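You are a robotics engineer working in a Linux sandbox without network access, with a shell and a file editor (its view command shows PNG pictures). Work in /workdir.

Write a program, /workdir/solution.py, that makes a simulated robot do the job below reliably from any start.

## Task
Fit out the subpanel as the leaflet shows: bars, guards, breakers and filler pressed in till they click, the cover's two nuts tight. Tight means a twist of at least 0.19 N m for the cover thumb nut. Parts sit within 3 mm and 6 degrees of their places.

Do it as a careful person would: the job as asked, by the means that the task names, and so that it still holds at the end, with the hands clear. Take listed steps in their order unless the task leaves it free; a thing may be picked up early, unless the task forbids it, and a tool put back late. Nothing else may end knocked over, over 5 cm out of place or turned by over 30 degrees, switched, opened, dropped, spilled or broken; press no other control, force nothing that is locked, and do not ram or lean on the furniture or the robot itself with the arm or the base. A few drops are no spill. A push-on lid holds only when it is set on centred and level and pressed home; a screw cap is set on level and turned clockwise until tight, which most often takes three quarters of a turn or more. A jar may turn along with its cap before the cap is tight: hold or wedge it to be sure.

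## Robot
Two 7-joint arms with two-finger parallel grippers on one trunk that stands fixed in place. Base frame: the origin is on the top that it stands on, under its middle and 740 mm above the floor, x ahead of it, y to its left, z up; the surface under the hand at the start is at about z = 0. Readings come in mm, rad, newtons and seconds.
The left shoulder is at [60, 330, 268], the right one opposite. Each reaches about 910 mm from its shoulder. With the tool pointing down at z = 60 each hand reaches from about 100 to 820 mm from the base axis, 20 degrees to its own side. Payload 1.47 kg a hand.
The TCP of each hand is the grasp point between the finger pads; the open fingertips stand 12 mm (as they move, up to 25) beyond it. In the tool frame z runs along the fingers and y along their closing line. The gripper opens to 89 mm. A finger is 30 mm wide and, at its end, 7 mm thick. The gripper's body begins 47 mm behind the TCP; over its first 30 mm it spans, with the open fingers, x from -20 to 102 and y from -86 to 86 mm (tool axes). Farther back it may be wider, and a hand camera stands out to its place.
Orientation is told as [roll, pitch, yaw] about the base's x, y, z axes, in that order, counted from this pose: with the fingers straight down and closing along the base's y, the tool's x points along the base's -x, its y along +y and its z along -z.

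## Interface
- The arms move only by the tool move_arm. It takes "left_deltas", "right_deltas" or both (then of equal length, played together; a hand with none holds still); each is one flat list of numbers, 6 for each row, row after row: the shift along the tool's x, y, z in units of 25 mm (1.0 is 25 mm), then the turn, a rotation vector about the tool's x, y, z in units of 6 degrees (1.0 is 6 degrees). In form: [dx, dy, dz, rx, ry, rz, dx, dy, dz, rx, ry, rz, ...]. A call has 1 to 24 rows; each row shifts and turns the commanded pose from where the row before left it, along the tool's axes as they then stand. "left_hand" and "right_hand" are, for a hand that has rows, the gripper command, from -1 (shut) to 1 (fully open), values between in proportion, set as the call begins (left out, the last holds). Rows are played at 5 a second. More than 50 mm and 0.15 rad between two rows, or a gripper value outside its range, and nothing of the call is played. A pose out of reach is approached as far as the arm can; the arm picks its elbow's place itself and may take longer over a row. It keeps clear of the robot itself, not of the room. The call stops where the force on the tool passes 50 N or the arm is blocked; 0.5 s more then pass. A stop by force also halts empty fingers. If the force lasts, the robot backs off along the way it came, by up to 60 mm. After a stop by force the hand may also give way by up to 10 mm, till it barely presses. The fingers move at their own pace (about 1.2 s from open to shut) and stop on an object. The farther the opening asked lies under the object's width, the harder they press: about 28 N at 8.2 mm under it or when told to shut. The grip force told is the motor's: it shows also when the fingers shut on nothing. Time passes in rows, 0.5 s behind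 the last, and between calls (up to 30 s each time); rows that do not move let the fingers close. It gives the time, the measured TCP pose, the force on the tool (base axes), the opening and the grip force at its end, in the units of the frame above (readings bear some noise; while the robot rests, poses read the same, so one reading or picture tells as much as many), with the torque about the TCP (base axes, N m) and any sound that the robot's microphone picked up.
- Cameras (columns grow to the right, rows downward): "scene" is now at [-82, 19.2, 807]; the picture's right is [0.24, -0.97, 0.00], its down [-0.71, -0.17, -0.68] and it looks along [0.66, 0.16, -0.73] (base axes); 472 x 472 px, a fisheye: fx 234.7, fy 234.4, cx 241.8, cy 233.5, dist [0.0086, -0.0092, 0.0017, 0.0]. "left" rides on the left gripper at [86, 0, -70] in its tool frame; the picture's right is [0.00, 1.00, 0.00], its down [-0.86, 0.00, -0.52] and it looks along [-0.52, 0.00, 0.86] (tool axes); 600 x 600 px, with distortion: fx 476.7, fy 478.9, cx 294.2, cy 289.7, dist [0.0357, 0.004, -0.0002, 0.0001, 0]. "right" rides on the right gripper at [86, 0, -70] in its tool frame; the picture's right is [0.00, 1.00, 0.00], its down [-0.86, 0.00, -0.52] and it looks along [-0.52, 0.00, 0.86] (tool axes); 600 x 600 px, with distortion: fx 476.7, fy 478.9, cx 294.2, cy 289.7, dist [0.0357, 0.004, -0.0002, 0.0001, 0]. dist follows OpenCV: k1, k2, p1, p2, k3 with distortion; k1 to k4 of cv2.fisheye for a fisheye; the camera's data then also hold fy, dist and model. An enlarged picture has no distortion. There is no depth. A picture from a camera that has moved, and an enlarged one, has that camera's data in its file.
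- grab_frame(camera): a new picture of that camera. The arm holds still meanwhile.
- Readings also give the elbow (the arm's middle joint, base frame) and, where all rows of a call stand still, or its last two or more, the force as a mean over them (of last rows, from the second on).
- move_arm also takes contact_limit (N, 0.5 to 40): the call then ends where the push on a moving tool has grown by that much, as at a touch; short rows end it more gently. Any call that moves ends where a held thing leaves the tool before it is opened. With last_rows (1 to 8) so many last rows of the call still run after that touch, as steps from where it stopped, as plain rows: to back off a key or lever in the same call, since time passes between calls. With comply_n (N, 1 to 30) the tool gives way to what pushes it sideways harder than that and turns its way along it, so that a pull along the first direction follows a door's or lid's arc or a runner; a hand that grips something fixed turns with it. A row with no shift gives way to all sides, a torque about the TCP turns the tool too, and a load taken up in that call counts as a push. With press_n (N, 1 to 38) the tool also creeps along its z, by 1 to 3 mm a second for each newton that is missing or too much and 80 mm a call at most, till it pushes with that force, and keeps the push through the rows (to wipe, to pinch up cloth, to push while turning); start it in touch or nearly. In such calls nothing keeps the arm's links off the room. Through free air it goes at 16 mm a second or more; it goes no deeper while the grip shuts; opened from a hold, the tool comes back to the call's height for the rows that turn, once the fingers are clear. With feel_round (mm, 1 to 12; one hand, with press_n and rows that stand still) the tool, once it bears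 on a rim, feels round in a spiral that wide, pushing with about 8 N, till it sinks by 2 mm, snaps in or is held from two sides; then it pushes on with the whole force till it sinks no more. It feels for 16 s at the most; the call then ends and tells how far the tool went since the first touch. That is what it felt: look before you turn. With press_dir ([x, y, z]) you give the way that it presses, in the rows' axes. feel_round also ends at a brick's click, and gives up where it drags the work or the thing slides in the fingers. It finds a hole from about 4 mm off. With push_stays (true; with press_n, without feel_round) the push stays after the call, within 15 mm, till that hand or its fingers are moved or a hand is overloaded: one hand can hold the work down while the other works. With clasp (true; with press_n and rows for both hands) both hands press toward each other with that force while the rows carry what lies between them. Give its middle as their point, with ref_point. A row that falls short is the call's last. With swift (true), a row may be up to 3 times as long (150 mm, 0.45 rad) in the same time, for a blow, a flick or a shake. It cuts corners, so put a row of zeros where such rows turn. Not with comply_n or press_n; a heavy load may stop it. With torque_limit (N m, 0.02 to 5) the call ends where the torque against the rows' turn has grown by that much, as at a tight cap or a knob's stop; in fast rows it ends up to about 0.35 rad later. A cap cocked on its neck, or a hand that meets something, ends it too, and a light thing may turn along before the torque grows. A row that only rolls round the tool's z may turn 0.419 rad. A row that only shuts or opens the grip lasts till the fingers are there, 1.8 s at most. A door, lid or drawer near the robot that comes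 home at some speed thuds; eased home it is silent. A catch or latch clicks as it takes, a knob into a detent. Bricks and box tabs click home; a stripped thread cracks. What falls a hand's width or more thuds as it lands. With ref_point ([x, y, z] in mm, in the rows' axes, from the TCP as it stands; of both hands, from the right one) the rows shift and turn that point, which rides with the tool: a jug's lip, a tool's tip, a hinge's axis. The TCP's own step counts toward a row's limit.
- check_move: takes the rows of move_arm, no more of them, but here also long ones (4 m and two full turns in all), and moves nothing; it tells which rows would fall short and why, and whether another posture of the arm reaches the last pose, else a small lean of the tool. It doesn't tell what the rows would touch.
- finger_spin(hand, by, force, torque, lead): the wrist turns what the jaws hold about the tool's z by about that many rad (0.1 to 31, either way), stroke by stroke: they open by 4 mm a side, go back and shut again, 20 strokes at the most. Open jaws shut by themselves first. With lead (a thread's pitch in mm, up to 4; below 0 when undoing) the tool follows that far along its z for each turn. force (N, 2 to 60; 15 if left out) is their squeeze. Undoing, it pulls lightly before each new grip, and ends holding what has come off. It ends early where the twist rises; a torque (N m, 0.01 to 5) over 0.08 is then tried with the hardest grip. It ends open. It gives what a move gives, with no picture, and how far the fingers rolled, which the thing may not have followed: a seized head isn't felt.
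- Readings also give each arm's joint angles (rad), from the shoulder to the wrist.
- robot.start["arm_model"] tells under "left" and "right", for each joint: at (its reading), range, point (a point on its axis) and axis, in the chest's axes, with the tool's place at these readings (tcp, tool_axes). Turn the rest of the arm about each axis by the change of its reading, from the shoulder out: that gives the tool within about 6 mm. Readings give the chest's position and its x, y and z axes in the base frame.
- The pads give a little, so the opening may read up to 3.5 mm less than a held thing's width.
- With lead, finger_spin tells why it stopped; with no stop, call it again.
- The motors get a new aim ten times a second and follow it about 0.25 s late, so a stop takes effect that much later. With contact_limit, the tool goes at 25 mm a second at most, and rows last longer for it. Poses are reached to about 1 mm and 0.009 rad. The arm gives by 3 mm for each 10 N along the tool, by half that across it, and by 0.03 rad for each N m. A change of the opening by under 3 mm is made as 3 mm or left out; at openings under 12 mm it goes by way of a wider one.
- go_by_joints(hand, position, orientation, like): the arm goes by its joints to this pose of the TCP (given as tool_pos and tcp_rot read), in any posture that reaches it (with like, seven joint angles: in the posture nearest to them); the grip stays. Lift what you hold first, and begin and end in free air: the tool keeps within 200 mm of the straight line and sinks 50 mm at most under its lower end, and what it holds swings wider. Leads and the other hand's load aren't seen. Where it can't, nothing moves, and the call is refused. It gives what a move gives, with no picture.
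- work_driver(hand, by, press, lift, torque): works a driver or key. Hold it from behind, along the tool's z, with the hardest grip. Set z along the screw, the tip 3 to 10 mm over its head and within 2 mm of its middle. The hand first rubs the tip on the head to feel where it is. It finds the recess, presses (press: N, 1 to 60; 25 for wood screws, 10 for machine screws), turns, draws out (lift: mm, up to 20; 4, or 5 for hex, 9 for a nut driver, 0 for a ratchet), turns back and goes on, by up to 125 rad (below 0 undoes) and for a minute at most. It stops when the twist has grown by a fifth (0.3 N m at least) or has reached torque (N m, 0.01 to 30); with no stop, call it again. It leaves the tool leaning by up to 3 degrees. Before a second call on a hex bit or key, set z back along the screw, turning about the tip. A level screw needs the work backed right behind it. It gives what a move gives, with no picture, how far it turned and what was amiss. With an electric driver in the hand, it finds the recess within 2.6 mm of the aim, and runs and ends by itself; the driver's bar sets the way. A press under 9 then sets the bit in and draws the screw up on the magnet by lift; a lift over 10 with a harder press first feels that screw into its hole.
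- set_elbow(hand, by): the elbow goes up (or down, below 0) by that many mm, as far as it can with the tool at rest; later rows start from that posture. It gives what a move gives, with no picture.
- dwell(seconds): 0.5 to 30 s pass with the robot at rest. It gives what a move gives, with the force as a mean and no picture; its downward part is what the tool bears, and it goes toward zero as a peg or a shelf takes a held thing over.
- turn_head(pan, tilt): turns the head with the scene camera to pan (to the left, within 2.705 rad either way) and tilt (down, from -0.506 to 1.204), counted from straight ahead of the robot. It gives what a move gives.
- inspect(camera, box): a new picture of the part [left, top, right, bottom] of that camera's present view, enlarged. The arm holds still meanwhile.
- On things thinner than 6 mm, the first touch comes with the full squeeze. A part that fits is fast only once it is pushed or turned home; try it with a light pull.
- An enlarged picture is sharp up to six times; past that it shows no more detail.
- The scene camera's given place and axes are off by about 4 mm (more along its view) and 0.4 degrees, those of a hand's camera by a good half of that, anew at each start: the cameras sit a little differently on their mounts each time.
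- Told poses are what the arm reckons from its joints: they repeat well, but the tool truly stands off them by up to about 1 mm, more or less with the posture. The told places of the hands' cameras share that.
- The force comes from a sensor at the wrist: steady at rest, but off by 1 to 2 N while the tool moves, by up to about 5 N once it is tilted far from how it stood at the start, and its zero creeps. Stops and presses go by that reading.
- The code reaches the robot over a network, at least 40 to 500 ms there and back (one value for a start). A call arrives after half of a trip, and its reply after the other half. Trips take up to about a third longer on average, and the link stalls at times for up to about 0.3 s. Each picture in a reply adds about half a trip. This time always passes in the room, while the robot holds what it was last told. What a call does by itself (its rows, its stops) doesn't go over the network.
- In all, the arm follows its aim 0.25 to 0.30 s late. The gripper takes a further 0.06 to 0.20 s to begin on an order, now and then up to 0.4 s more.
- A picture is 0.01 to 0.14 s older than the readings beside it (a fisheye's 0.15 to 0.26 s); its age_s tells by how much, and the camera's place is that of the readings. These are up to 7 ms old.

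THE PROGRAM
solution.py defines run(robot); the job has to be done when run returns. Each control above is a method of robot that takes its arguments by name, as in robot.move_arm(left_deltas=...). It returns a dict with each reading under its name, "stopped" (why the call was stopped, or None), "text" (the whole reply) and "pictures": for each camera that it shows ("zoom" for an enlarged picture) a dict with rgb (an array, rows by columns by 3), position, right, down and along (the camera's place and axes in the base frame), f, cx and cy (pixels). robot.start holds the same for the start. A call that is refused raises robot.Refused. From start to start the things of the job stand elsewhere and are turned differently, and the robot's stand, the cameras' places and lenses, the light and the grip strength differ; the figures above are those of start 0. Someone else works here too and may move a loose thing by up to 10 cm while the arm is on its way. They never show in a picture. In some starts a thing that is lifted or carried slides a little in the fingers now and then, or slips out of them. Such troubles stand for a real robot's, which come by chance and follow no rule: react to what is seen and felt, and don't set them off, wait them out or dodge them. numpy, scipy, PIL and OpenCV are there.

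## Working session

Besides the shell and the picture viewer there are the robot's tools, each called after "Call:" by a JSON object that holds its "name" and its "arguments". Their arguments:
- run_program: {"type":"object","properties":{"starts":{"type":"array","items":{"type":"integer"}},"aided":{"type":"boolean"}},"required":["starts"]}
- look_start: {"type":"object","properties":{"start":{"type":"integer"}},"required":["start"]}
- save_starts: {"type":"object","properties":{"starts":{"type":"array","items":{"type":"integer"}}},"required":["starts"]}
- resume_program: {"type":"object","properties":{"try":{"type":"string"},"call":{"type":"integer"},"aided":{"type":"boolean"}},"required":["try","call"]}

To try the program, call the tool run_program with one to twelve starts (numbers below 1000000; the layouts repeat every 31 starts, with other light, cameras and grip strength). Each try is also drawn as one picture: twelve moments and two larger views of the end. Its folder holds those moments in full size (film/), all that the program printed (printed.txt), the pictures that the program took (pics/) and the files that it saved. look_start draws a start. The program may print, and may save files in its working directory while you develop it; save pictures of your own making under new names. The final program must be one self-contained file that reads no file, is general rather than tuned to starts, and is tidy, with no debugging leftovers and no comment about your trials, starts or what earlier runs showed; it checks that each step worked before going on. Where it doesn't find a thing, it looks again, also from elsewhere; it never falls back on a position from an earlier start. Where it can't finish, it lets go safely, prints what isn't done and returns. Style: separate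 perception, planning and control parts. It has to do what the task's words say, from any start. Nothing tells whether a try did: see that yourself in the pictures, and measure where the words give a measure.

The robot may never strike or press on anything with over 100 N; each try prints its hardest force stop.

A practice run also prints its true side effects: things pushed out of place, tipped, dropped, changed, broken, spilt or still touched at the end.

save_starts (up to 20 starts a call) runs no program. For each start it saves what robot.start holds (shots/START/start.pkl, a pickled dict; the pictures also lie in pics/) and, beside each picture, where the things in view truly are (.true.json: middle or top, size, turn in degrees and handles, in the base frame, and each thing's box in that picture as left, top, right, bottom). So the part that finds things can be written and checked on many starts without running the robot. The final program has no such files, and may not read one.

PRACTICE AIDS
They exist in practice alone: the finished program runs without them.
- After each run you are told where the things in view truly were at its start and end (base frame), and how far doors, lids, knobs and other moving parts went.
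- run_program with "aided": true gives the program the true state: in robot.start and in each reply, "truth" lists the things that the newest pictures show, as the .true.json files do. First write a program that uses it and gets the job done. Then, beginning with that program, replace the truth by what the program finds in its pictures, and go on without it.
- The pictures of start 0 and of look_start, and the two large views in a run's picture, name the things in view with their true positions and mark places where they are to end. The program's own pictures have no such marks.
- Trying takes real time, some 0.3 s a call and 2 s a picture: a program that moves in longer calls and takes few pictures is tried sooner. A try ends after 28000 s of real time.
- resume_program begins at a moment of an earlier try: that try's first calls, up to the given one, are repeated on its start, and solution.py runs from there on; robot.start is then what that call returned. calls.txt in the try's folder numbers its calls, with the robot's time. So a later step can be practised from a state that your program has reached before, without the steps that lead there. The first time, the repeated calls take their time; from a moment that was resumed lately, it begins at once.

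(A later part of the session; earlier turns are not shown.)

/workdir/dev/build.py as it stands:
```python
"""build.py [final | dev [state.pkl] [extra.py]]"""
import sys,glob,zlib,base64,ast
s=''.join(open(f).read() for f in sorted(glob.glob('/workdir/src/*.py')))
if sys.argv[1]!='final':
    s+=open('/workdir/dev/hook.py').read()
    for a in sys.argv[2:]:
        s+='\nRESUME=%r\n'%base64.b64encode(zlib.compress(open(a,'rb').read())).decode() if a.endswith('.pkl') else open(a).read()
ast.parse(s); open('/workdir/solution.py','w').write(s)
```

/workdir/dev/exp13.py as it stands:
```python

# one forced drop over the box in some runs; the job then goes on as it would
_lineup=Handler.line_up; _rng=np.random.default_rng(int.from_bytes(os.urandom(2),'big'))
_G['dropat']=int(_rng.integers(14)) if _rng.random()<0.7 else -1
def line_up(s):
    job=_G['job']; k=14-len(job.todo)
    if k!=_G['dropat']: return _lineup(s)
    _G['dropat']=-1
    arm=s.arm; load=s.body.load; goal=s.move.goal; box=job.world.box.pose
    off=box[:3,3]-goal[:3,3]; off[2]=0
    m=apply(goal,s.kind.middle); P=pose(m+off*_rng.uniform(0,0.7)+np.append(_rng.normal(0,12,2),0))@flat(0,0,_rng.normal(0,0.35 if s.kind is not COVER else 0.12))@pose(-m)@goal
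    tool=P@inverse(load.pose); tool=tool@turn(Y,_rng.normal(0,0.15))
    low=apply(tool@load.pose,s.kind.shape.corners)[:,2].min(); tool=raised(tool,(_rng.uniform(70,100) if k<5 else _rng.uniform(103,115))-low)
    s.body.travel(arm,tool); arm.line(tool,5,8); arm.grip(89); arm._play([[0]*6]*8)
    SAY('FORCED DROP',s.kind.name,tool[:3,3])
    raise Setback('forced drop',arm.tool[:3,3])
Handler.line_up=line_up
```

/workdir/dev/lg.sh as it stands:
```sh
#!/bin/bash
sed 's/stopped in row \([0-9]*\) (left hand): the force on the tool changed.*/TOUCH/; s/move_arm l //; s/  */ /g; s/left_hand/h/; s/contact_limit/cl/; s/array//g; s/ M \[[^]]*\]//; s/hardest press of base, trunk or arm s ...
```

```bash
cd /workdir; grep -n "" /tmp/mock3_1/log.txt | sed -n '/MOCK slip/,/RUMMAGE/p' | cut -c1-230 | head -50; tail -20 /tmp/mock14_5/log.txt | cut -c1-250
```

```text
43:[131 324s 35] MOCK slip nut [247.84 321.63   7.  ]
44:[131 326s 35]    move_arm r {} p [249.3 312.5 115.6] F [0. 0. 0.] M [0 0 0] w 11.7  the held thing has left the tool
45:[131 326s 35]   MISS [  0.02  -0.01 -43.36] F [0. 0. 0.] 
46:[132 328s 35]    move_arm r {'right_hand': -0.73} p [249.3 312.5 115.6] F [0. 0. 0.] M [0 0 0] w 12.0  
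47:[132 328s 35] PRINT near nut: the part slipped out of the fingers
48:[137 341s 40]    move_arm l {'left_hand': 1.0} p [ 60.1 830.  380. ] F [0. 0. 0.] M [0 0 0] w 89.0  
49:[140 348s 41]  identify 0.66 nut rest 0 [248.01 321.66]
50:[141 349s 43]  identify 0.62 nut rest 0 [247.89 321.42]
51:[141 349s 43]  reviewed [249.3 312.5 115.6] [('nut', 0, array([247.85, 321.51,   7.  ]))] []
52:[141 349s 43] STEP near nut
53:[144 353s 45] MOVE nut right from [247.85 321.51   7.  ] r0 final lean 0>0 w 24/38 to [259.47  76.55  70.  ]
54:[145 355s 46]    move_arm r {'right_hand': -0.15} p [  60.1 -830.   380. ] F [0. 0. 0.] M [0 0 0] w 38.0  
55:[150 371s 47]    move_arm r {'contact_limit': 8} p [247.9 321.5  48.6] F [0. 0. 0.] M [0 0 0] w 38.0  
56:[151 372s 47]  pregrasp nut 6 merit 0.46 moved [ 2.46  0.25 -1.28] 2.8
57:[151 372s 47]  pregrasp nut 20 merit 0.45 moved [ 2.55  0.27 -1.16] 2.8
58:[153 374s 47]    move_arm r {'contact_limit': 8} p [250.3 321.8  27.6] F [0. 0. 0.] M [0 0 0] w 38.0  
59:[154 376s 47]    move_arm r {'right_hand': -0.73} p [250.3 321.8  27.6] F [0. 0. 0.] M [0 0 0] w 23.2  
60:[159 388s 49]    move_arm r {'contact_limit': 8} p [259.5  76.5 115.7] F [0. 0. 0.] M [0 0 0] w 23.2  
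61:[160 389s 49]  in hand nut [ 0.29 -0.09  0.38  0.    0.62  0.  ] sup 0.60 seen 17 [0.13 0.2  0.3 ]
62:[160 389s 50]  box fit [-0.17  0.08 -0.21 -0.67  0.41  0.89] sup 0.49 seen 74
63:[162 390s 51] MOCK HIT load on cover 0.2 [259.23  76.77  97.22] guarded
64:[162 392s 51]    move_arm r {'contact_limit': 4} p [259.2  76.8  97.3] F [0.  0.  2.3] M [0 0 0] w 23.2  
65:[162 392s 51]  TOUCH False [-0.03  0.03  1.21] False
66:[163 392s 51] MOCK let go high nut 69.61088035890644
67:[163 392s 51] MOCK set down on something nut
68:[163 394s 51]    move_arm r {'right_hand': -0.28} p [259.2  76.8  96.1] F [0. 0. 0.] M [0 0 0] w 32.0  
69:[165 456s 51]    finger_spin r {'by': 31, 'force': 15, 'torque': 0.26, 'lead': 1.0} p [259.3  76.6 104.7] F [0. 0. 0.] M [0 0 0] w 34 {'fingers rolled': 20} 
70:[166 517s 51]    finger_spin r {'by': 31, 'force': 15, 'torque': 0.26, 'lead': 1.0} p [259.3  76.6 104.7] F [0. 0. 0.] M [0 0 0] w 34 {'fingers rolled': 20} 
71:[167 578s 51]    finger_spin r {'by': 31, 'force': 15, 'torque': 0.26, 'lead': 1.0} p [259.3  76.6 104.7] F [0. 0. 0.] M [0 0 0] w 34 {'fingers rolled': 20} 
72:[168 639s 51]    finger_spin r {'by': 31, 'force': 15, 'torque': 0.26, 'lead': 1.0} p [259.3  76.6 104.7] F [0. 0. 0.] M [0 0 0] w 34 {'fingers rolled': 20} 
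73:[169 700s 51]    finger_spin r {'by': 31, 'force': 15, 'torque': 0.26, 'lead': 1.0} p [259.3  76.6 104.7] F [0. 0. 0.] M [0 0 0] w 34 {'fingers rolled': 20} 
74:[170 760s 51]    finger_spin r {'by': 31, 'force': 15, 'torque': 0.26, 'lead': 1.0} p [259.3  76.6 104.7] F [0. 0. 0.] M [0 0 0] w 34 {'fingers rolled': 20} 
75:[171 762s 51] PRINT near nut: the part doesn't go home
76:[176 776s 56]  reviewed [259.47  76.55  70.  ] [('filler', 0, array([143.98, 120.59,   9.  ]))] []
77:[186 805s 91]  RUMMAGE nut merit 0.00 [307.26  75.82  54.  ] up [ 0.9   0.38 -0.23] []
[114 219s 120]    move_arm l {'left_hand': -0.98} p [632.  492.4  31.6] F [0. 0. 0.] M [0 0 0] w 12.7  
[119 230s 120]    move_arm l {'contact_limit': 8} p [282.6 134.2 127.4] F [0. 0. 0.] M [0 0 0] w 12.7  
[120 230s 120] MOCK let go high ground bar 92.0253165657592
[120 230s 120] MOCK set down on something ground bar
[120 232s 120]    move_arm l {'left_hand': 1.0} p [282.6 134.2 127.4] F [0. 0. 0.] M [0 0 0] w 89.0  
[121 235s 121] FORCED DROP ground bar [282.59 134.22 127.4 ]
[122 237s 121]    move_arm l {'left_hand': -0.98} p [282.6 134.2 127.4] F [0. 0. 0.] M [0 0 0] w 1.0  
[122 237s 121] PRINT ground bar: the part slipped out of the fingers
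[123 238s 123]    move_arm l {'left_hand': 1.0} p [282.6 134.2 127.4] F [0. 0. 0.] M [0 0 0] w 89.0  
[125 242s 124]  reviewed [282.6 134.2 127.4] [] []
[139 277s 196]  RUMMAGE ground bar merit 0.14 [281.88 136.25   8.9 ] up [-0.01 -0.01  1.  ] []
[158 324s 259]  RUMMAGE ground bar merit 0.13 [281.66 136.18   8.82] up [ 0.   -0.03  1.  ] []
[169 360s 275]  calib [-0.04 -0.03  0.47 -0.05 -0.29  0.27 -0.77  0.14 -0.29] sup 0.48 4 [0.02 0.02 0.   0.3  0.17 0.05]
[183 398s 330]  RUMMAGE ground bar merit -0.12 [258.99 -94.49  14.85] up [ 0.06 -0.05 -1.  ] []
[208 457s 345] STEP ground bar
[222 493s 404]  RUMMAGE ground bar merit 0.21 [286.43 123.03   8.56] up [0.01 0.02 1.  ] []
[235 529s 463]  RUMMAGE ground bar merit -0.13 [258.44 -93.35  11.62] up [ 0.04 -0.07 -1.  ] []
[260 586s 478] PRINT ground bar: a ground bar isn't in sight
[260 586s 478] STEP ground bar
[274 622s 536]  RUMMAGE ground bar merit 0.10 [281.69 136.17   8.82] up [ 0.   -0.02  1.  ] []
```

```bash
cd /workdir; python3 dev/build.py dev dev/exp13.py; python3 -m pyflakes solution.py 2>/dev/null | head; df -h /workdir | tail -1; du -sh runs
```

```text
/dev/vda        252G  6.4G   75G   8% /
4.5G	runs
```

Call:
{"name": "run_program", "arguments": {"starts": [52,53,54,55,57,58,59,60,61,62,64,158], "aided": true}}

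```text
start 52: the program ran to its end; ended at 1661 s after 905 calls; force stops 0; side effects: none; picture: runs/035_start52/film.png
truly, at the start (base frame, mm): subpanel cover middle [277.0, -417.0, 11.0], turned -168.0 degrees; neutral bar middle [278.0, 188.0, 7.0], turned 59.0 degrees; ground bar middle [481.0, -14.0, 7.0], turned 61.0 degrees; lug guard middle [389.0, 194.0, 10.0], turned -3.0 degrees; lug guard middle [445.0, 194.0, 10.0], turned -108.0 degrees; main breaker middle [413.0, 317.0, 25.0], turned -77.0 degrees; blue-handled breaker middle [301.0, 315.0, 12.0], turned -98.0 degrees; red-handled breaker middle [646.0, 256.0, 12.0], turned -94.0 degrees; red-handled breaker middle [464.0, -149.0, 12.0], turned -117.0 degrees; blue-handled breaker middle [171.0, 175.0, 12.0], turned 40.0 degrees; ground fault breaker middle [388.0, 85.0, 12.0], turned -71.0 degrees; filler plate middle [607.0, 158.0, 9.0], turned -138.0 degrees; subpanel leaflet middle [634.0, -120.0, 133.0], turned -90.0 degrees
truly, at the end (base frame, mm): subpanel cover middle [330.0, -139.0, 77.0], turned -90.0 degrees; neutral bar middle [396.0, -80.0, 44.0], turned 90.0 degrees; ground bar middle [264.0, -175.0, 44.0], turned -90.0 degrees; lug guard middle [396.0, -170.0, 48.0], turned 0.0 degrees; lug guard middle [396.0, -215.0, 48.0], turned -180.0 degrees; main breaker middle [330.0, -64.0, 55.0], turned -90.0 degrees; blue-handled breaker middle [330.0, -178.0, 55.0], turned -90.0 degrees; red-handled breaker middle [330.0, -153.0, 55.0], turned -90.0 degrees; red-handled breaker middle [330.0, -127.0, 55.0], turned -90.0 degrees; blue-handled breaker middle [330.0, -102.0, 55.0], turned -90.0 degrees; ground fault breaker middle [330.0, -203.0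, 55.0], turned -90.0 degrees; filler plate middle [330.0, -228.0, 75.0], turned 90.0 degrees; cover thumb nut middle [169.0, -259.0, 7.0], turned -128.0 degrees; cover thumb nut middle [386.0, -256.0, 77.0], turned 9.0 degrees; air fill valve middle [238.0, -750.0, 21.0], turned -90.0 degrees; valve dust cap middle [238.0, -680.0, 8.0], turned -90.0 degrees
far nut: the robot refused a move: it found no way there; nothing moved
far nut: the robot refused a move: it found no way there; nothing moved
near nut: the robot refused a move: it found no way there; nothing moved
near nut: the robot refused a move: it found no way there; nothing moved
near nut: the robot refused a move: it found no way there; nothing moved
near nut: the robot refused a move: it found no way there; nothing moved
near nut: the robot refused a move: it found no way there; nothing moved
near nut: the robot refused a move: it found no way there; nothing moved
near nut: the robot refused a move: it found no way there; nothing moved
near nut: there is no way to take the part
near nut: the robot refused a move: it found no way there; nothing moved
near nut: the robot refused a move: it found no way there; nothing moved
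near nut: the robot refused a move: it found no way there; nothing moved
near nut: the robot refused a move: it found no way there; nothing moved
FAILED near nut Setback('giving up on the near nut')
left 0 failed ['near nut'] calls 905 clock 1661.1 real 5258

start 53: the program ran to its end; ended at 2188 s after 1344 calls; force stops 0; side effects: none; picture: runs/035_start53/film.png
truly, at the start (base frame, mm): subpanel cover middle [313.0, -430.0, 11.0], turned 8.0 degrees; neutral bar middle [68.0, 152.0, 7.0], turned -22.0 degrees; ground bar middle [259.0, 79.0, 7.0], turned 85.0 degrees; lug guard middle [392.0, 198.0, 10.0], turned -69.0 degrees; lug guard middle [169.0, 249.0, 10.0], turned -8.0 degrees; main breaker middle [620.0, 205.0, 25.0], turned -14.0 degrees; blue-handled breaker middle [303.0, 360.0, 12.0], turned 122.0 degrees; red-handled breaker middle [401.0, 308.0, 12.0], turned -159.0 degrees; red-handled breaker middle [295.0, 228.0, 12.0], turned 172.0 degrees; blue-handled breaker middle [410.0, 88.0, 12.0], turned -164.0 degrees; ground fault breaker middle [166.0, 13.0, 12.0], turned 146.0 degrees; filler plate middle [505.0, 194.0, 9.0], turned -115.0 degrees; subpanel leaflet middle [620.0, -157.0, 133.0], turned -89.0 degrees
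truly, at the end (base frame, mm): subpanel cover middle [313.0, -430.0, 11.0], turned 8.0 degrees; neutral bar middle [396.0, -80.0, 44.0], turned 90.0 degrees; ground bar middle [264.0, -175.0, 44.0], turned -90.0 degrees; lug guard middle [131.0, 93.0, 11.0], turned -176.0 degrees; lug guard middle [396.0, -215.0, 48.0], turned -180.0 degrees; main breaker middle [330.0, -64.0, 55.0], turned -90.0 degrees; blue-handled breaker middle [303.0, 360.0, 12.0], turned 122.0 degrees; red-handled breaker middle [401.0, 308.0, 12.0], turned -159.0 degrees; red-handled breaker middle [295.0, 228.0, 12.0], turned 172.0 degrees; blue-handled breaker middle [440.0, 91.0, 37.0], turned 90.0 degrees; ground fault breaker middle [166.0, 13.0, 12.0], turned 146.0 degrees; filler plate middle [506.0, 195.0, 9.0], turned -113.0 degrees; cover thumb nut middle [194.0, -150.0, 7.0], turned 86.0 degrees; air fill valve middle [238.0, -750.0, 21.0], turned -90.0 degrees; valve dust cap middle [238.0, -680.0, 8.0], turned -90.0 degrees; pipe stopper middle [320.0, -760.0, 26.0], turned -90.0 degrees
ground bar: the part has moved
left guard: the part slipped out of the fingers
left guard: the part has moved
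left guard: the part doesn't go home
left guard: the part doesn't go home
left guard: the part has moved
left guard: the part doesn't go home
left guard: the part doesn't go home
left guard: the part doesn't go home
left guard: the part doesn't go home
left guard: the part doesn't go home
left guard: the part doesn't go home
left guard: the part doesn't go home
FAILED left guard Setback('giving up on the left guard')
right guard: the part has moved
right guard: the part doesn't go home
right guard: the part doesn't go home
right guard: the part doesn't go home
right guard: the part has moved
right guard: the part slipped out of the fingers
main breaker in bay 1: the part slipped out of the fingers
TIME UP
Not done: blue breaker in bay 3
Not done: blue breaker in bay 6
Not done: red breaker in bay 4
Not done: red breaker in bay 5
Not done: ground fault breaker in bay 7
Not done: cover
Not done: far nut
Not done: near nut
Not done: filler
left 9 failed ['left guard'] calls 1345 clock 2188.2 real 8018

start 54: the program ran to its end; ended at 1540 s after 709 calls; force stops 0; side effects: none; picture: runs/035_start54/film.png
truly, at the start (base frame, mm): subpanel cover middle [320.0, 57.0, 11.0], turned -6.0 degrees; neutral bar middle [144.0, 600.0, 7.0], turned 17.0 degrees; ground bar middle [259.0, 570.0, 7.0], turned -115.0 degrees; lug guard middle [437.0, 524.0, 10.0], turned 37.0 degrees; lug guard middle [155.0, 741.0, 10.0], turned 90.0 degrees; main breaker middle [535.0, 654.0, 37.0], turned -82.0 degrees; blue-handled breaker middle [415.0, 619.0, 12.0], turned -169.0 degrees; red-handled breaker middle [470.0, 829.0, 12.0], turned -45.0 degrees; red-handled breaker middle [87.0, 472.0, 12.0], turned 89.0 degrees; blue-handled breaker middle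 [53.0, 764.0, 12.0], turned 50.0 degrees; ground fault breaker middle [349.0, 723.0, 12.0], turned 8.0 degrees; filler plate middle [455.0, 749.0, 9.0], turned -101.0 degrees; cover thumb nut middle [322.0, 647.0, 7.0], turned 105.0 degrees; cover thumb nut middle [499.0, 512.0, 7.0], turned 151.0 degrees; blue pex pipe middle [380.0, -160.0, 53.0], turned -90.0 degrees; red pex pipe middle [380.0, -210.0, 53.0], turned -90.0 degrees
truly, at the end (base frame, mm): subpanel cover middle [331.0, 359.0, 77.0], turned -90.0 degrees; neutral bar middle [396.0, 420.0, 44.0], turned -90.0 degrees; ground bar middle [264.0, 325.0, 44.0], turned -90.0 degrees; lug guard middle [396.0, 330.0, 48.0], turned 0.0 degrees; lug guard middle [396.0, 285.0, 48.0], turned 0.0 degrees; main breaker middle [330.0, 436.0, 55.0], turned -90.0 degrees; blue-handled breaker middle [330.0, 398.0, 55.0], turned -90.0 degrees; red-handled breaker middle [330.0, 347.0, 55.0], turned -90.0 degrees; red-handled breaker middle [330.0, 373.0, 55.0], turned -90.0 degrees; blue-handled breaker middle [330.0, 322.0, 55.0], turned -90.0 degrees; ground fault breaker middle [330.0, 296.0, 55.0], turned -90.0 degrees; filler plate middle [331.0, 270.0, 75.0], turned -90.0 degrees; cover thumb nut middle [260.0, 476.0, 77.0], turned 10.0 degrees; cover thumb nut middle [386.0, 244.0, 77.0], turned 54.0 degrees
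blue breaker in bay 6: the part slipped out of the fingers
left 0 failed [] calls 709 clock 1539.5 real 5459

start 55: the program did not end by itself; ended at 1151 s after 702 calls; force stops 0; side effects: none; picture: runs/035_start55/film.png
truly, at the start (base frame, mm): subpanel cover middle [335.0, -260.0, 11.0], turned -25.0 degrees; neutral bar middle [327.0, 478.0, 7.0], turned 124.0 degrees; ground bar middle [183.0, 31.0, 7.0], turned 25.0 degrees; lug guard middle [219.0, 358.0, 10.0], turned -118.0 degrees; lug guard middle [432.0, 232.0, 10.0], turned -104.0 degrees; main breaker middle [505.0, 363.0, 25.0], turned -50.0 degrees; blue-handled breaker middle [257.0, 269.0, 12.0], turned 36.0 degrees; red-handled breaker middle [394.0, 362.0, 12.0], turned -56.0 degrees; red-handled breaker middle [479.0, 158.0, 12.0], turned -81.0 degrees; blue-handled breaker middle [348.0, 255.0, 12.0], turned 178.0 degrees; ground fault breaker middle [459.0, 485.0, 12.0], turned 119.0 degrees; filler plate middle [114.0, 234.0, 9.0], turned 178.0 degrees; cover thumb nut middle [484.0, 256.0, 7.0], turned -134.0 degrees; subpanel leaflet middle [634.0, 80.0, 133.0], turned -90.0 degrees
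truly, at the end (base frame, mm): subpanel cover middle [335.0, -260.0, 11.0], turned -25.0 degrees; neutral bar middle [396.0, 120.0, 44.0], turned 90.0 degrees; ground bar middle [264.0, 25.0, 44.0], turned -90.0 degrees; lug guard middle [396.0, -15.0, 48.0], turned 0.0 degrees; lug guard middle [396.0, 30.0, 48.0], turned -180.0 degrees; main breaker middle [330.0, 136.0, 55.0], turned -90.0 degrees; blue-handled breaker middle [330.0, 22.0, 55.0], turned -90.0 degrees; red-handled breaker middle [330.0, 73.0, 55.0], turned -90.0 degrees; red-handled breaker middle [330.0, 47.0, 55.0], turned -90.0 degrees; blue-handled breaker middle [330.0, 98.0, 55.0], turned -90.0 degrees; ground fault breaker middle [693.0, 294.0, 15.0], turned 90.0 degrees; filler plate middle [114.0, 234.0, 9.0], turned 178.0 degrees; cover thumb nut middle [484.0, 256.0, 7.0], turned -134.0 degrees; subpanel leaflet middle [634.0, 79.0, 133.0], turned -90.0 degrees; water manifold middle [278.0, -790.0, 42.0], turned -90.0 degrees
main breaker in bay 1: the part slipped out of the fingers
main breaker in bay 1: the part slipped out of the fingers
blue breaker in bay 3: the part slipped out of the fingers
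ground fault breaker in bay 7: the part slipped out of the fingers

start 57: the program ran to its end; ended at 1968 s after 915 calls; force stops 0; side effects: none; picture: runs/035_start57/film.png
truly, at the start (base frame, mm): subpanel cover middle [264.0, -76.0, 11.0], turned -160.0 degrees; neutral bar middle [137.0, 432.0, 7.0], turned 179.0 degrees; ground bar middle [478.0, 289.0, 7.0], turned 135.0 degrees; lug guard middle [342.0, 551.0, 10.0], turned -170.0 degrees; lug guard middle [126.0, 696.0, 10.0], turned 28.0 degrees; main breaker middle [466.0, 419.0, 25.0], turned -128.0 degrees; blue-handled breaker middle [469.0, 523.0, 12.0], turned -104.0 degrees; red-handled breaker middle [257.0, 656.0, 12.0], turned 125.0 degrees; red-handled breaker middle [357.0, 646.0, 12.0], turned 117.0 degrees; blue-handled breaker middle [493.0, 674.0, 12.0], turned -10.0 degrees; ground fault breaker middle [588.0, 576.0, 12.0], turned 136.0 degrees; filler plate middle [106.0, 521.0, 9.0], turned -153.0 degrees; cover thumb nut middle [410.0, 771.0, 7.0], turned -136.0 degrees; blue pex pipe middle [380.0, -260.0, 53.0], turned -90.0 degrees; subpanel leaflet middle [634.0, 280.0, 133.0], turned -90.0 degrees; red pex pipe middle [380.0, -310.0, 53.0], turned -90.0 degrees
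truly, at the end (base frame, mm): subpanel cover middle [330.0, 260.0, 77.0], turned -90.0 degrees; neutral bar middle [396.0, 320.0, 44.0], turned 90.0 degrees; lug guard middle [396.0, 230.0, 48.0], turned 180.0 degrees; lug guard middle [396.0, 185.0, 48.0], turned -90.0 degrees; main breaker middle [330.0, 336.0, 55.0], turned -90.0 degrees; blue-handled breaker middle [330.0, 298.0, 55.0], turned -90.0 degrees; red-handled breaker middle [330.0, 247.0, 55.0], turned -90.0 degrees; red-handled breaker middle [330.0, 273.0, 55.0], turned -90.0 degrees; blue-handled breaker middle [330.0, 222.0, 55.0], turned -90.0 degrees; ground fault breaker middle [330.0, 196.0, 55.0], turned -90.0 degrees; filler plate middle [331.0, 171.0, 75.0], turned 90.0 degrees; cover thumb nut middle [386.0, 144.0, 77.0], turned 132.0 degrees; cover thumb nut middle [260.0, 376.0, 77.0], turned 3.0 degrees
ground bar: the part slipped out of the fingers
FORCED DROP ground bar [281.18 241.87 128.99]
ground bar: the part slipped out of the fingers
blue breaker in bay 6: the part slipped out of the fingers
red breaker in bay 4: the part slipped out of the fingers
red breaker in bay 5: the part slipped out of the fingers
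near nut: stopped in row 3 (left hand): the held thing left the tool; the commanded pose is now the measured one
left 0 failed [] calls 915 clock 1967.6 real 6452

start 58: the program ran to its end; ended at 2178 s after 1018 calls; force stops 0; side effects: none; picture: runs/035_start58/film.png
truly, at the start (base frame, mm): subpanel cover middle [250.0, -85.0, 11.0], turned -18.0 degrees; neutral bar middle [280.0, 593.0, 8.0], turned -97.0 degrees; lug guard middle [466.0, 374.0, 10.0], turned 120.0 degrees; lug guard middle [343.0, 551.0, 10.0], turned 11.0 degrees; main breaker middle [547.0, 503.0, 25.0], turned 36.0 degrees; blue-handled breaker middle [512.0, 617.0, 12.0], turned 171.0 degrees; red-handled breaker middle [342.0, 758.0, 12.0], turned -59.0 degrees; red-handled breaker middle [219.0, 446.0, 12.0], turned 71.0 degrees; blue-handled breaker middle [513.0, 723.0, 12.0], turned 71.0 degrees; ground fault breaker middle [130.0, 229.0, 12.0], turned -51.0 degrees; subpanel leaflet middle [611.0, 185.0, 133.0], turned -88.0 degrees; blue pex pipe middle [380.0, -260.0, 53.0], turned -90.0 degrees
truly, at the end (base frame, mm): subpanel cover middle [331.0, 259.0, 77.0], turned -90.0 degrees; neutral bar middle [396.0, 320.0, 44.0], turned -90.0 degrees; ground bar middle [456.0, 11.0, 36.0], turned -135.0 degrees; lug guard middle [396.0, 230.0, 48.0], turned -90.0 degrees; lug guard middle [396.0, 185.0, 48.0], turned -90.0 degrees; main breaker middle [330.0, 336.0, 55.0], turned -90.0 degrees; blue-handled breaker middle [330.0, 298.0, 55.0], turned -90.0 degrees; red-handled breaker middle [330.0, 247.0, 55.0], turned -90.0 degrees; red-handled breaker middle [330.0, 273.0, 55.0], turned -90.0 degrees; blue-handled breaker middle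 [330.0, 222.0, 55.0], turned -90.0 degrees; ground fault breaker middle [330.0, 196.0, 55.0], turned -90.0 degrees; filler plate middle [331.0, 171.0, 75.0], turned -90.0 degrees; cover thumb nut middle [386.0, 144.0, 77.0], turned -143.0 degrees
FAILED ground bar Setback('giving up on the ground bar')
FORCED DROP red breaker [343.74 245.5  182.05]
red breaker in bay 4: the part slipped out of the fingers
ground fault breaker in bay 7: the part has moved
far nut: the part doesn't go home
left 0 failed ['ground bar'] calls 1018 clock 2178.2 real 7525

start 59: the program ran to its end; ended at 1412 s after 708 calls; force stops 0; side effects: none; picture: runs/035_start59/film.png
truly, at the start (base frame, mm): subpanel cover middle [319.0, -443.0, 11.0], turned 174.0 degrees; neutral bar middle [51.0, 182.0, 7.0], turned -73.0 degrees; ground bar middle [192.0, 32.0, 7.0], turned 175.0 degrees; lug guard middle [272.0, 54.0, 10.0], turned 82.0 degrees; lug guard middle [413.0, 297.0, 10.0], turned 96.0 degrees; main breaker middle [500.0, 342.0, 25.0], turned 59.0 degrees; blue-handled breaker middle [353.0, 96.0, 12.0], turned 73.0 degrees; red-handled breaker middle [486.0, 82.0, 12.0], turned 72.0 degrees; red-handled breaker middle [201.0, 209.0, 12.0], turned 32.0 degrees; blue-handled breaker middle [411.0, 215.0, 12.0], turned 16.0 degrees; ground fault breaker middle [485.0, -73.0, 37.0], turned -4.0 degrees; filler plate middle [213.0, 128.0, 9.0], turned 60.0 degrees; cover thumb nut middle [303.0, 220.0, 7.0], turned -41.0 degrees; cover thumb nut middle [511.0, 171.0, 7.0], turned -61.0 degrees; subpanel leaflet middle [634.0, -120.0, 133.0], turned -90.0 degrees
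truly, at the end (base frame, mm): subpanel cover middle [330.0, -141.0, 77.0], turned -90.0 degrees; lug guard middle [396.0, -170.0, 48.0], turned 0.0 degrees; lug guard middle [396.0, -215.0, 48.0], turned 0.0 degrees; main breaker middle [330.0, -64.0, 55.0], turned -90.0 degrees; blue-handled breaker middle [330.0, -102.0, 55.0], turned -90.0 degrees; red-handled breaker middle [330.0, -127.0, 55.0], turned -90.0 degrees; red-handled breaker middle [330.0, -153.0, 55.0], turned -90.0 degrees; blue-handled breaker middle [330.0, -178.0, 55.0], turned -90.0 degrees; ground fault breaker middle [330.0, -203.0, 55.0], turned -90.0 degrees; filler plate middle [330.0, -230.0, 75.0], turned 90.0 degrees; cover thumb nut middle [260.0, -24.0, 77.0], turned 175.0 degrees; cover thumb nut middle [386.0, -256.0, 77.0], turned -158.0 degrees; air fill valve middle [238.0, -750.0, 21.0], turned -90.0 degrees; valve dust cap middle [238.0, -680.0, 8.0], turned -90.0 degrees; pipe stopper middle [320.0, -760.0, 26.0], turned -90.0 degrees
left 0 failed [] calls 708 clock 1412.0 real 5012

start 60: the program ran to its end; ended at 1620 s after 816 calls; force stops 0; side effects: none; picture: runs/035_start60/film.png
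truly, at the start (base frame, mm): subpanel cover middle [374.0, -483.0, 11.0], turned -172.0 degrees; neutral bar middle [300.0, 196.0, 7.0], turned -91.0 degrees; ground bar middle [425.0, 304.0, 7.0], turned -93.0 degrees; lug guard middle [148.0, 198.0, 10.0], turned 89.0 degrees; lug guard middle [517.0, 240.0, 10.0], turned 11.0 degrees; main breaker middle [450.0, 57.0, 25.0], turned 77.0 degrees; blue-handled breaker middle [597.0, 192.0, 12.0], turned -90.0 degrees; red-handled breaker middle [283.0, 378.0, 12.0], turned 89.0 degrees; red-handled breaker middle [476.0, -247.0, 12.0], turned -15.0 degrees; blue-handled breaker middle [217.0, 61.0, 12.0], turned -84.0 degrees; ground fault breaker middle [398.0, 182.0, 12.0], turned 160.0 degrees; filler plate middle [60.0, 216.0, 9.0], turned 164.0 degrees; subpanel leaflet middle [634.0, -120.0, 133.0], turned -90.0 degrees
truly, at the end (base frame, mm): subpanel cover middle [331.0, -140.0, 77.0], turned -90.0 degrees; neutral bar middle [396.0, -80.0, 44.0], turned -90.0 degrees; ground bar middle [264.0, -175.0, 44.0], turned -90.0 degrees; lug guard middle [396.0, -215.0, 48.0], turned 0.0 degrees; main breaker middle [330.0, -64.0, 55.0], turned -90.0 degrees; blue-handled breaker middle [330.0, -178.0, 55.0], turned -90.0 degrees; red-handled breaker middle [330.0, -127.0, 55.0], turned -90.0 degrees; red-handled breaker middle [330.0, -153.0, 55.0], turned -90.0 degrees; blue-handled breaker middle [330.0, -102.0, 55.0], turned -90.0 degrees; ground fault breaker middle [330.0, -204.0, 55.0], turned -90.0 degrees; filler plate middle [331.0, -229.0, 75.0], turned -90.0 degrees; cover thumb nut middle [386.0, -256.0, 77.0], turned 108.0 degrees; air fill valve middle [238.0, -750.0, 21.0], turned -90.0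 degrees; valve dust cap middle [238.0, -680.0, 8.0], turned -90.0 degrees; pipe stopper middle [320.0, -760.0, 26.0], turned -90.0 degrees; water manifold middle [277.0, -990.0, 42.0], turned -90.0 degrees
FORCED DROP blue breaker [ 329.44 -124.12  174.17]
blue breaker in bay 3: the part slipped out of the fingers
filler: the fingers didn't shut on the part
filler: the robot refused a move: it found no way there; nothing moved
left 0 failed [] calls 816 clock 1620.3 real 5577

start 61: the program ran to its end; ended at 1901 s after 936 calls; force stops 0; side effects: none; picture: runs/035_start61/film.png
truly, at the start (base frame, mm): subpanel cover middle [294.0, -270.0, 11.0], turned 175.0 degrees; ground bar middle [493.0, -77.0, 7.0], turned 52.0 degrees; lug guard middle [143.0, -70.0, 10.0], turned -41.0 degrees; lug guard middle [354.0, 370.0, 10.0], turned 5.0 degrees; blue-handled breaker middle [431.0, 310.0, 12.0], turned 75.0 degrees; red-handled breaker middle [169.0, 217.0, 12.0], turned -142.0 degrees; red-handled breaker middle [255.0, 337.0, 12.0], turned -97.0 degrees; blue-handled breaker middle [444.0, 201.0, 12.0], turned 12.0 degrees; ground fault breaker middle [474.0, 444.0, 12.0], turned 38.0 degrees; filler plate middle [648.0, 313.0, 9.0], turned 23.0 degrees; subpanel leaflet middle [634.0, 30.0, 133.0], turned -90.0 degrees
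truly, at the end (base frame, mm): subpanel cover middle [331.0, 9.0, 77.0], turned -90.0 degrees; lug guard middle [396.0, -65.0, 48.0], turned -90.0 degrees; main breaker middle [330.0, 86.0, 55.0], turned -90.0 degrees; blue-handled breaker middle [330.0, -28.0, 55.0], turned -90.0 degrees; red-handled breaker middle [330.0, -3.0, 55.0], turned -89.0 degrees; red-handled breaker middle [330.0, 23.0, 55.0], turned -90.0 degrees; blue-handled breaker middle [330.0, 48.0, 55.0], turned -90.0 degrees; ground fault breaker middle [330.0, -54.0, 55.0], turned -90.0 degrees; filler plate middle [330.0, -80.0, 75.0], turned -90.0 degrees; cover thumb nut middle [386.0, -106.0, 77.0], turned 29.0 degrees; cover thumb nut middle [260.0, 126.0, 77.0], turned -58.0 degrees; water manifold middle [277.0, -840.0, 42.0], turned -90.0 degrees
ground bar: the part has moved
neutral bar: the part slipped out of the fingers
blue breaker in bay 3: the part slipped out of the fingers
red breaker in bay 4: a pose is out of reach
red breaker in bay 5: a pose is out of reach
filler: the part slipped out of the fingers
left 0 failed [] calls 936 clock 1900.7 real 6170

start 62: the program ran to its end; ended at 1413 s after 724 calls; force stops 0; side effects: none; picture: runs/035_start62/film.png
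truly, at the start (base frame, mm): subpanel cover middle [248.0, 107.0, 11.0], turned 173.0 degrees; neutral bar middle [523.0, 906.0, 7.0], turned 120.0 degrees; ground bar middle [184.0, 887.0, 7.0], turned -15.0 degrees; lug guard middle [151.0, 502.0, 10.0], turned -180.0 degrees; main breaker middle [581.0, 750.0, 25.0], turned -119.0 degrees; blue-handled breaker middle [258.0, 755.0, 12.0], turned 158.0 degrees; red-handled breaker middle [435.0, 873.0, 12.0], turned 31.0 degrees; red-handled breaker middle [468.0, 735.0, 12.0], turned -117.0 degrees; blue-handled breaker middle [152.0, 592.0, 12.0], turned 13.0 degrees; ground fault breaker middle [370.0, 713.0, 12.0], turned 31.0 degrees; filler plate middle [265.0, 867.0, 9.0], turned -45.0 degrees; cover thumb nut middle [339.0, 863.0, 7.0], turned -178.0 degrees; cover thumb nut middle [165.0, 785.0, 7.0], turned -43.0 degrees; blue pex pipe middle [380.0, -60.0, 53.0], turned -90.0 degrees; red pex pipe middle [380.0, -110.0, 53.0], turned -90.0 degrees; pipe stopper middle [320.0, -60.0, 26.0], turned -90.0 degrees
truly, at the end (base frame, mm): subpanel cover middle [330.0, 460.0, 77.0], turned -90.0 degrees; neutral bar middle [396.0, 520.0, 44.0], turned 90.0 degrees; ground bar middle [264.0, 425.0, 44.0], turned 90.0 degrees; lug guard middle [396.0, 430.0, 48.0], turned -90.0 degrees; main breaker middle [330.0, 536.0, 55.0], turned -90.0 degrees; blue-handled breaker middle [330.0, 422.0, 55.0], turned -90.0 degrees; red-handled breaker middle [330.0, 447.0, 55.0], turned -90.0 degrees; red-handled breaker middle [330.0, 473.0, 55.0], turned -90.0 degrees; blue-handled breaker middle [330.0, 498.0, 55.0], turned -90.0 degrees; ground fault breaker middle [330.0, 396.0, 55.0], turned -90.0 degrees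; filler plate middle [330.0, 372.0, 75.0], turned -90.0 degrees; cover thumb nut middle [260.0, 576.0, 77.0], turned 75.0 degrees; cover thumb nut middle [386.0, 344.0, 77.0], turned -143.0 degrees
blue breaker in bay 6: the part has moved
left 0 failed [] calls 724 clock 1413.1 real 5146

start 64: the program ran to its end; ended at 1539 s after 753 calls; force stops 0; side effects: none; picture: runs/035_start64/film.png
truly, at the start (base frame, mm): subpanel cover middle [328.0, -303.0, 11.0], turned 30.0 degrees; neutral bar middle [604.0, 394.0, 7.0], turned -90.0 degrees; ground bar middle [25.0, 98.0, 7.0], turned -51.0 degrees; lug guard middle [311.0, 220.0, 10.0], turned -44.0 degrees; lug guard middle [482.0, 221.0, 10.0], turned -99.0 degrees; main breaker middle [482.0, 132.0, 25.0], turned 66.0 degrees; blue-handled breaker middle [424.0, 347.0, 12.0], turned 119.0 degrees; red-handled breaker middle [277.0, 399.0, 12.0], turned -119.0 degrees; red-handled breaker middle [434.0, 485.0, 12.0], turned -157.0 degrees; blue-handled breaker middle [321.0, 519.0, 12.0], turned -68.0 degrees; ground fault breaker middle [487.0, -3.0, 12.0], turned -122.0 degrees; cover thumb nut middle [376.0, 199.0, 7.0], turned -11.0 degrees; subpanel leaflet middle [634.0, 30.0, 133.0], turned -90.0 degrees
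truly, at the end (base frame, mm): subpanel cover middle [330.0, 10.0, 77.0], turned -90.0 degrees; neutral bar middle [396.0, 70.0, 44.0], turned 90.0 degrees; lug guard middle [396.0, -65.0, 48.0], turned 180.0 degrees; main breaker middle [330.0, 86.0, 55.0], turned -90.0 degrees; blue-handled breaker middle [330.0, 48.0, 55.0], turned -90.0 degrees; red-handled breaker middle [330.0, 23.0, 55.0], turned -90.0 degrees; red-handled breaker middle [330.0, -3.0, 55.0], turned -89.0 degrees; blue-handled breaker middle [330.0, -28.0, 55.0], turned -90.0 degrees; ground fault breaker middle [330.0, -54.0, 55.0], turned -90.0 degrees; filler plate middle [330.0, -79.0, 75.0], turned 90.0 degrees; cover thumb nut middle [386.0, -106.0, 77.0], turned -105.0 degrees; water manifold middle [278.0, -840.0, 42.0], turned -90.0 degrees
left 0 failed [] calls 753 clock 1538.5 real 5497

start 158: the program ran to its end; ended at 1689 s after 844 calls; force stops 0; side effects: none; picture: runs/035_start158/film.png
truly, at the start (base frame, mm): subpanel cover middle [287.0, -370.0, 11.0], turned -168.0 degrees; neutral bar middle [334.0, 186.0, 7.0], turned -69.0 degrees; ground bar middle [476.0, 26.0, 7.0], turned -124.0 degrees; lug guard middle [183.0, 19.0, 10.0], turned 153.0 degrees; lug guard middle [487.0, 386.0, 10.0], turned 178.0 degrees; main breaker middle [466.0, 164.0, 25.0], turned -29.0 degrees; blue-handled breaker middle [444.0, 282.0, 12.0], turned -156.0 degrees; red-handled breaker middle [308.0, 407.0, 12.0], turned 15.0 degrees; red-handled breaker middle [470.0, -89.0, 12.0], turned 97.0 degrees; blue-handled breaker middle [39.0, 200.0, 12.0], turned 161.0 degrees; ground fault breaker middle [627.0, 287.0, 12.0], turned 167.0 degrees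; filler plate middle [144.0, 121.0, 9.0], turned 64.0 degrees; subpanel leaflet middle [634.0, -20.0, 133.0], turned -90.0 degrees
truly, at the end (base frame, mm): subpanel cover middle [330.0, -41.0, 77.0], turned -90.0 degrees; neutral bar middle [396.0, 20.0, 44.0], turned -90.0 degrees; ground bar middle [264.0, -75.0, 44.0], turned 90.0 degrees; lug guard middle [396.0, -115.0, 48.0], turned 90.0 degrees; main breaker middle [330.0, 36.0, 55.0], turned -90.0 degrees; blue-handled breaker middle [330.0, -2.0, 55.0], turned -90.0 degrees; red-handled breaker middle [330.0, -27.0, 55.0], turned -90.0 degrees; red-handled breaker middle [330.0, -53.0, 55.0], turned -90.0 degrees; blue-handled breaker middle [330.0, -78.0, 55.0], turned -90.0 degrees; ground fault breaker middle [330.0, -104.0, 55.0], turned -90.0 degrees; filler plate middle [331.0, -129.0, 75.0], turned 90.0 degrees; cover thumb nut middle [386.0, -156.0, 77.0], turned -180.0 degrees; water manifold middle [277.0, -890.0, 42.0], turned -90.0 degrees; air fill valve middle [238.0, -650.0, 21.0], turned -90.0 degrees
neutral bar: something is in the way
main breaker in bay 1: the part slipped out of the fingers
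near nut: the part slipped out of the fingers
left 0 failed [] calls 844 clock 1689.1 real 6023
```

```bash
cd /workdir; ls runs/035_start55 | head -20; tail -30 runs/035_start55/printed.txt; dev/lg.sh 035_start55 | tail -30 | cut -c1-330; tail -3 runs/035_start55/calls.txt | cut -c1-300
```

```text
calls.txt
film
film.png
k0032_id.pkl
k0033_id.pkl
k0034_id.pkl
k0035_id.pkl
k0036_id.pkl
k0037_id.pkl
k0038_id.pkl
k0039_id.pkl
k0040_id.pkl
k0041_id.pkl
k0042_id.pkl
k0043_id.pkl
k0044_id.pkl
k0047_id.pkl
k0048_id.pkl
k0049_id.pkl
k0050_id.pkl
main breaker in bay 1: the part slipped out of the fingers
main breaker in bay 1: the part slipped out of the fingers
blue breaker in bay 3: the part slipped out of the fingers
ground fault breaker in bay 7: the part slipped out of the fingers
[656 1072s 3680] {'cl': 8} p [458.9 479.8 52.8] F [ 0.1 -0.1 -0.5] w 85.3 
[657 1072s 3682] pregrasp ground fault breaker 6 merit 0.73 moved [-0.44 2.32 1.31] 2.8
[657 1072s 3682] pregrasp ground fault breaker 20 merit 0.73 moved [-0.44 2.33 1.31] 2.8
[657 1072s 3682] pregrasp ground fault breaker 3 merit 0.67 moved [-0.01 0.06 0.03] 0.1
[659 1075s 3690] {'cl': 8} p [458.8 481.5 31.5] F [ 0.2 0. -0.7] w 85.3 
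[660 1076s 3694] {'h': 0.35} p [458.9 481.6 31.7] F [0.4 0.1 0. ] w 71.9 
[662 1078s 3704] REFUSED go_by_joints it found no way there; nothing moved {'position': ([568. , 462.18, 122.24]), 'like': ([-0.64, 0.84, 0. , 1.4 , 0.86, 1.76, -2.44])} [([-0.47, 0.13, -0.06, 2.21, 0.43, 1.02, 0.87])]
[666 1088s 3740] {'cl': 8} p [567.5 462.1 43.8] F [-0.1 -0.1 -1.6] w 71.9 
[667 1088s 3741] in hand ground fault breaker [ 0.05 0.17 0.07 0.06 0.04 -0.34] sup 0.70 seen 142 [0.05 0.09 0.17]
[668 1089s 3746] {'cl': 8} p [568.6 461. 37.9] F [ 0. 0.1 -1.5] w 71.9 
[669 1091s 3751] {'cl': 3} p [568.6 461.8 33.8] F [-0.1 0.1 -0.2] w 71.9 TOUCH
[669 1091s 3752] TOUCH True [ 0.42 -0.46 4.57] True
[670 1092s 3756] {'h': 0.93} p [568.6 461.8 33.7] F [ 0.1 0.2 -0.6] w 86.4 
[671 1093s 3759] STEP ground fault breaker in bay 7
[673 1093s 3762] MOVE ground fault breaker left from [568. 444. 36.5] r0 final lean 0>0 w 42/56 to [329.45 -2.17 19. ]
[675 1097s 3770] {'h': 0.26} p [567.8 461.8 148.6] F [ 0.1 0.2 -0.6] w 56.3 
[679 1105s 3792] {'cl': 8} p [567.8 449. 104.9] F [ 0.1 0. -0.8] w 56.3 
[680 1105s 3794] pregrasp ground fault breaker 6 merit 0.68 moved [ 0.36 -1.11 1.4 ] 1.9
[680 1105s 3794] pregrasp ground fault breaker 20 merit 0.68 moved [ 0.37 -1.11 1.4 ] 1.9
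[680 1105s 3794] pregrasp ground fault breaker 3 merit 0.60 moved [-0.05 0.1 0.2 ] 0.3
[682 1109s 3803] {'cl': 8} p [569. 447.7 71.1] F [ 0.2 0.1 -0.6] w 56.3 
[683 1110s 3807] {'h': -0.33} p [568.9 447.7 71.1] F [ 0.3 0.3 -0.4] w 42.0 
[686 1116s 3828] go_by_joints l {} p [549.7 312.9 242.1] F [ 0.6 -7. -0.7] w 30.4 {'heard': 'thud'} stopped : the held thing left the tool
[686 1116s 3828] MISS [220.25 320.07 42.95] F [ 0.6 -7. -0.7] clock: 1115.5 | left_tool_pos: [549.7, 312.9, 242.1] | left_tcp_rot: [0.101, 0.016, -2.293] | left_ft_force: [0.6, -7.0, -0.7] | left_torque: [0.69, 0.01, 0.1] | left_width: 30.4 | left_grip_force: 0.0 | left_joint angles: [-0.098, -0.007, 0.11, 2.03, 0.065, 1.031, 0.
[687 1116s 3830] {'h': -0.33} p [550. 320.3 243. ] F [ 0.2 0. -0.7] w 30.4 
[687 1116s 3830] PRINT ground fault breaker in bay 7: the part slipped out of the fingers
[688 1120s 3842] {'h': 1.0} p [550. 320.6 242.9] F [ 0.1 0. -0.7] w 88.7 
[691 1122s 3853] identify -0.11 filler rest 3 [699.37 322.35]
[692 1122s 3861] identify -0.02 neutral bar rest 2 [668.32 316.15]
[692 1122s 3861] reviewed [549.7 312.9 242.1] [] []
692 1148.4 s inspect
693 1151.2 s go_by_joints
694 1151.2 s inspect
```

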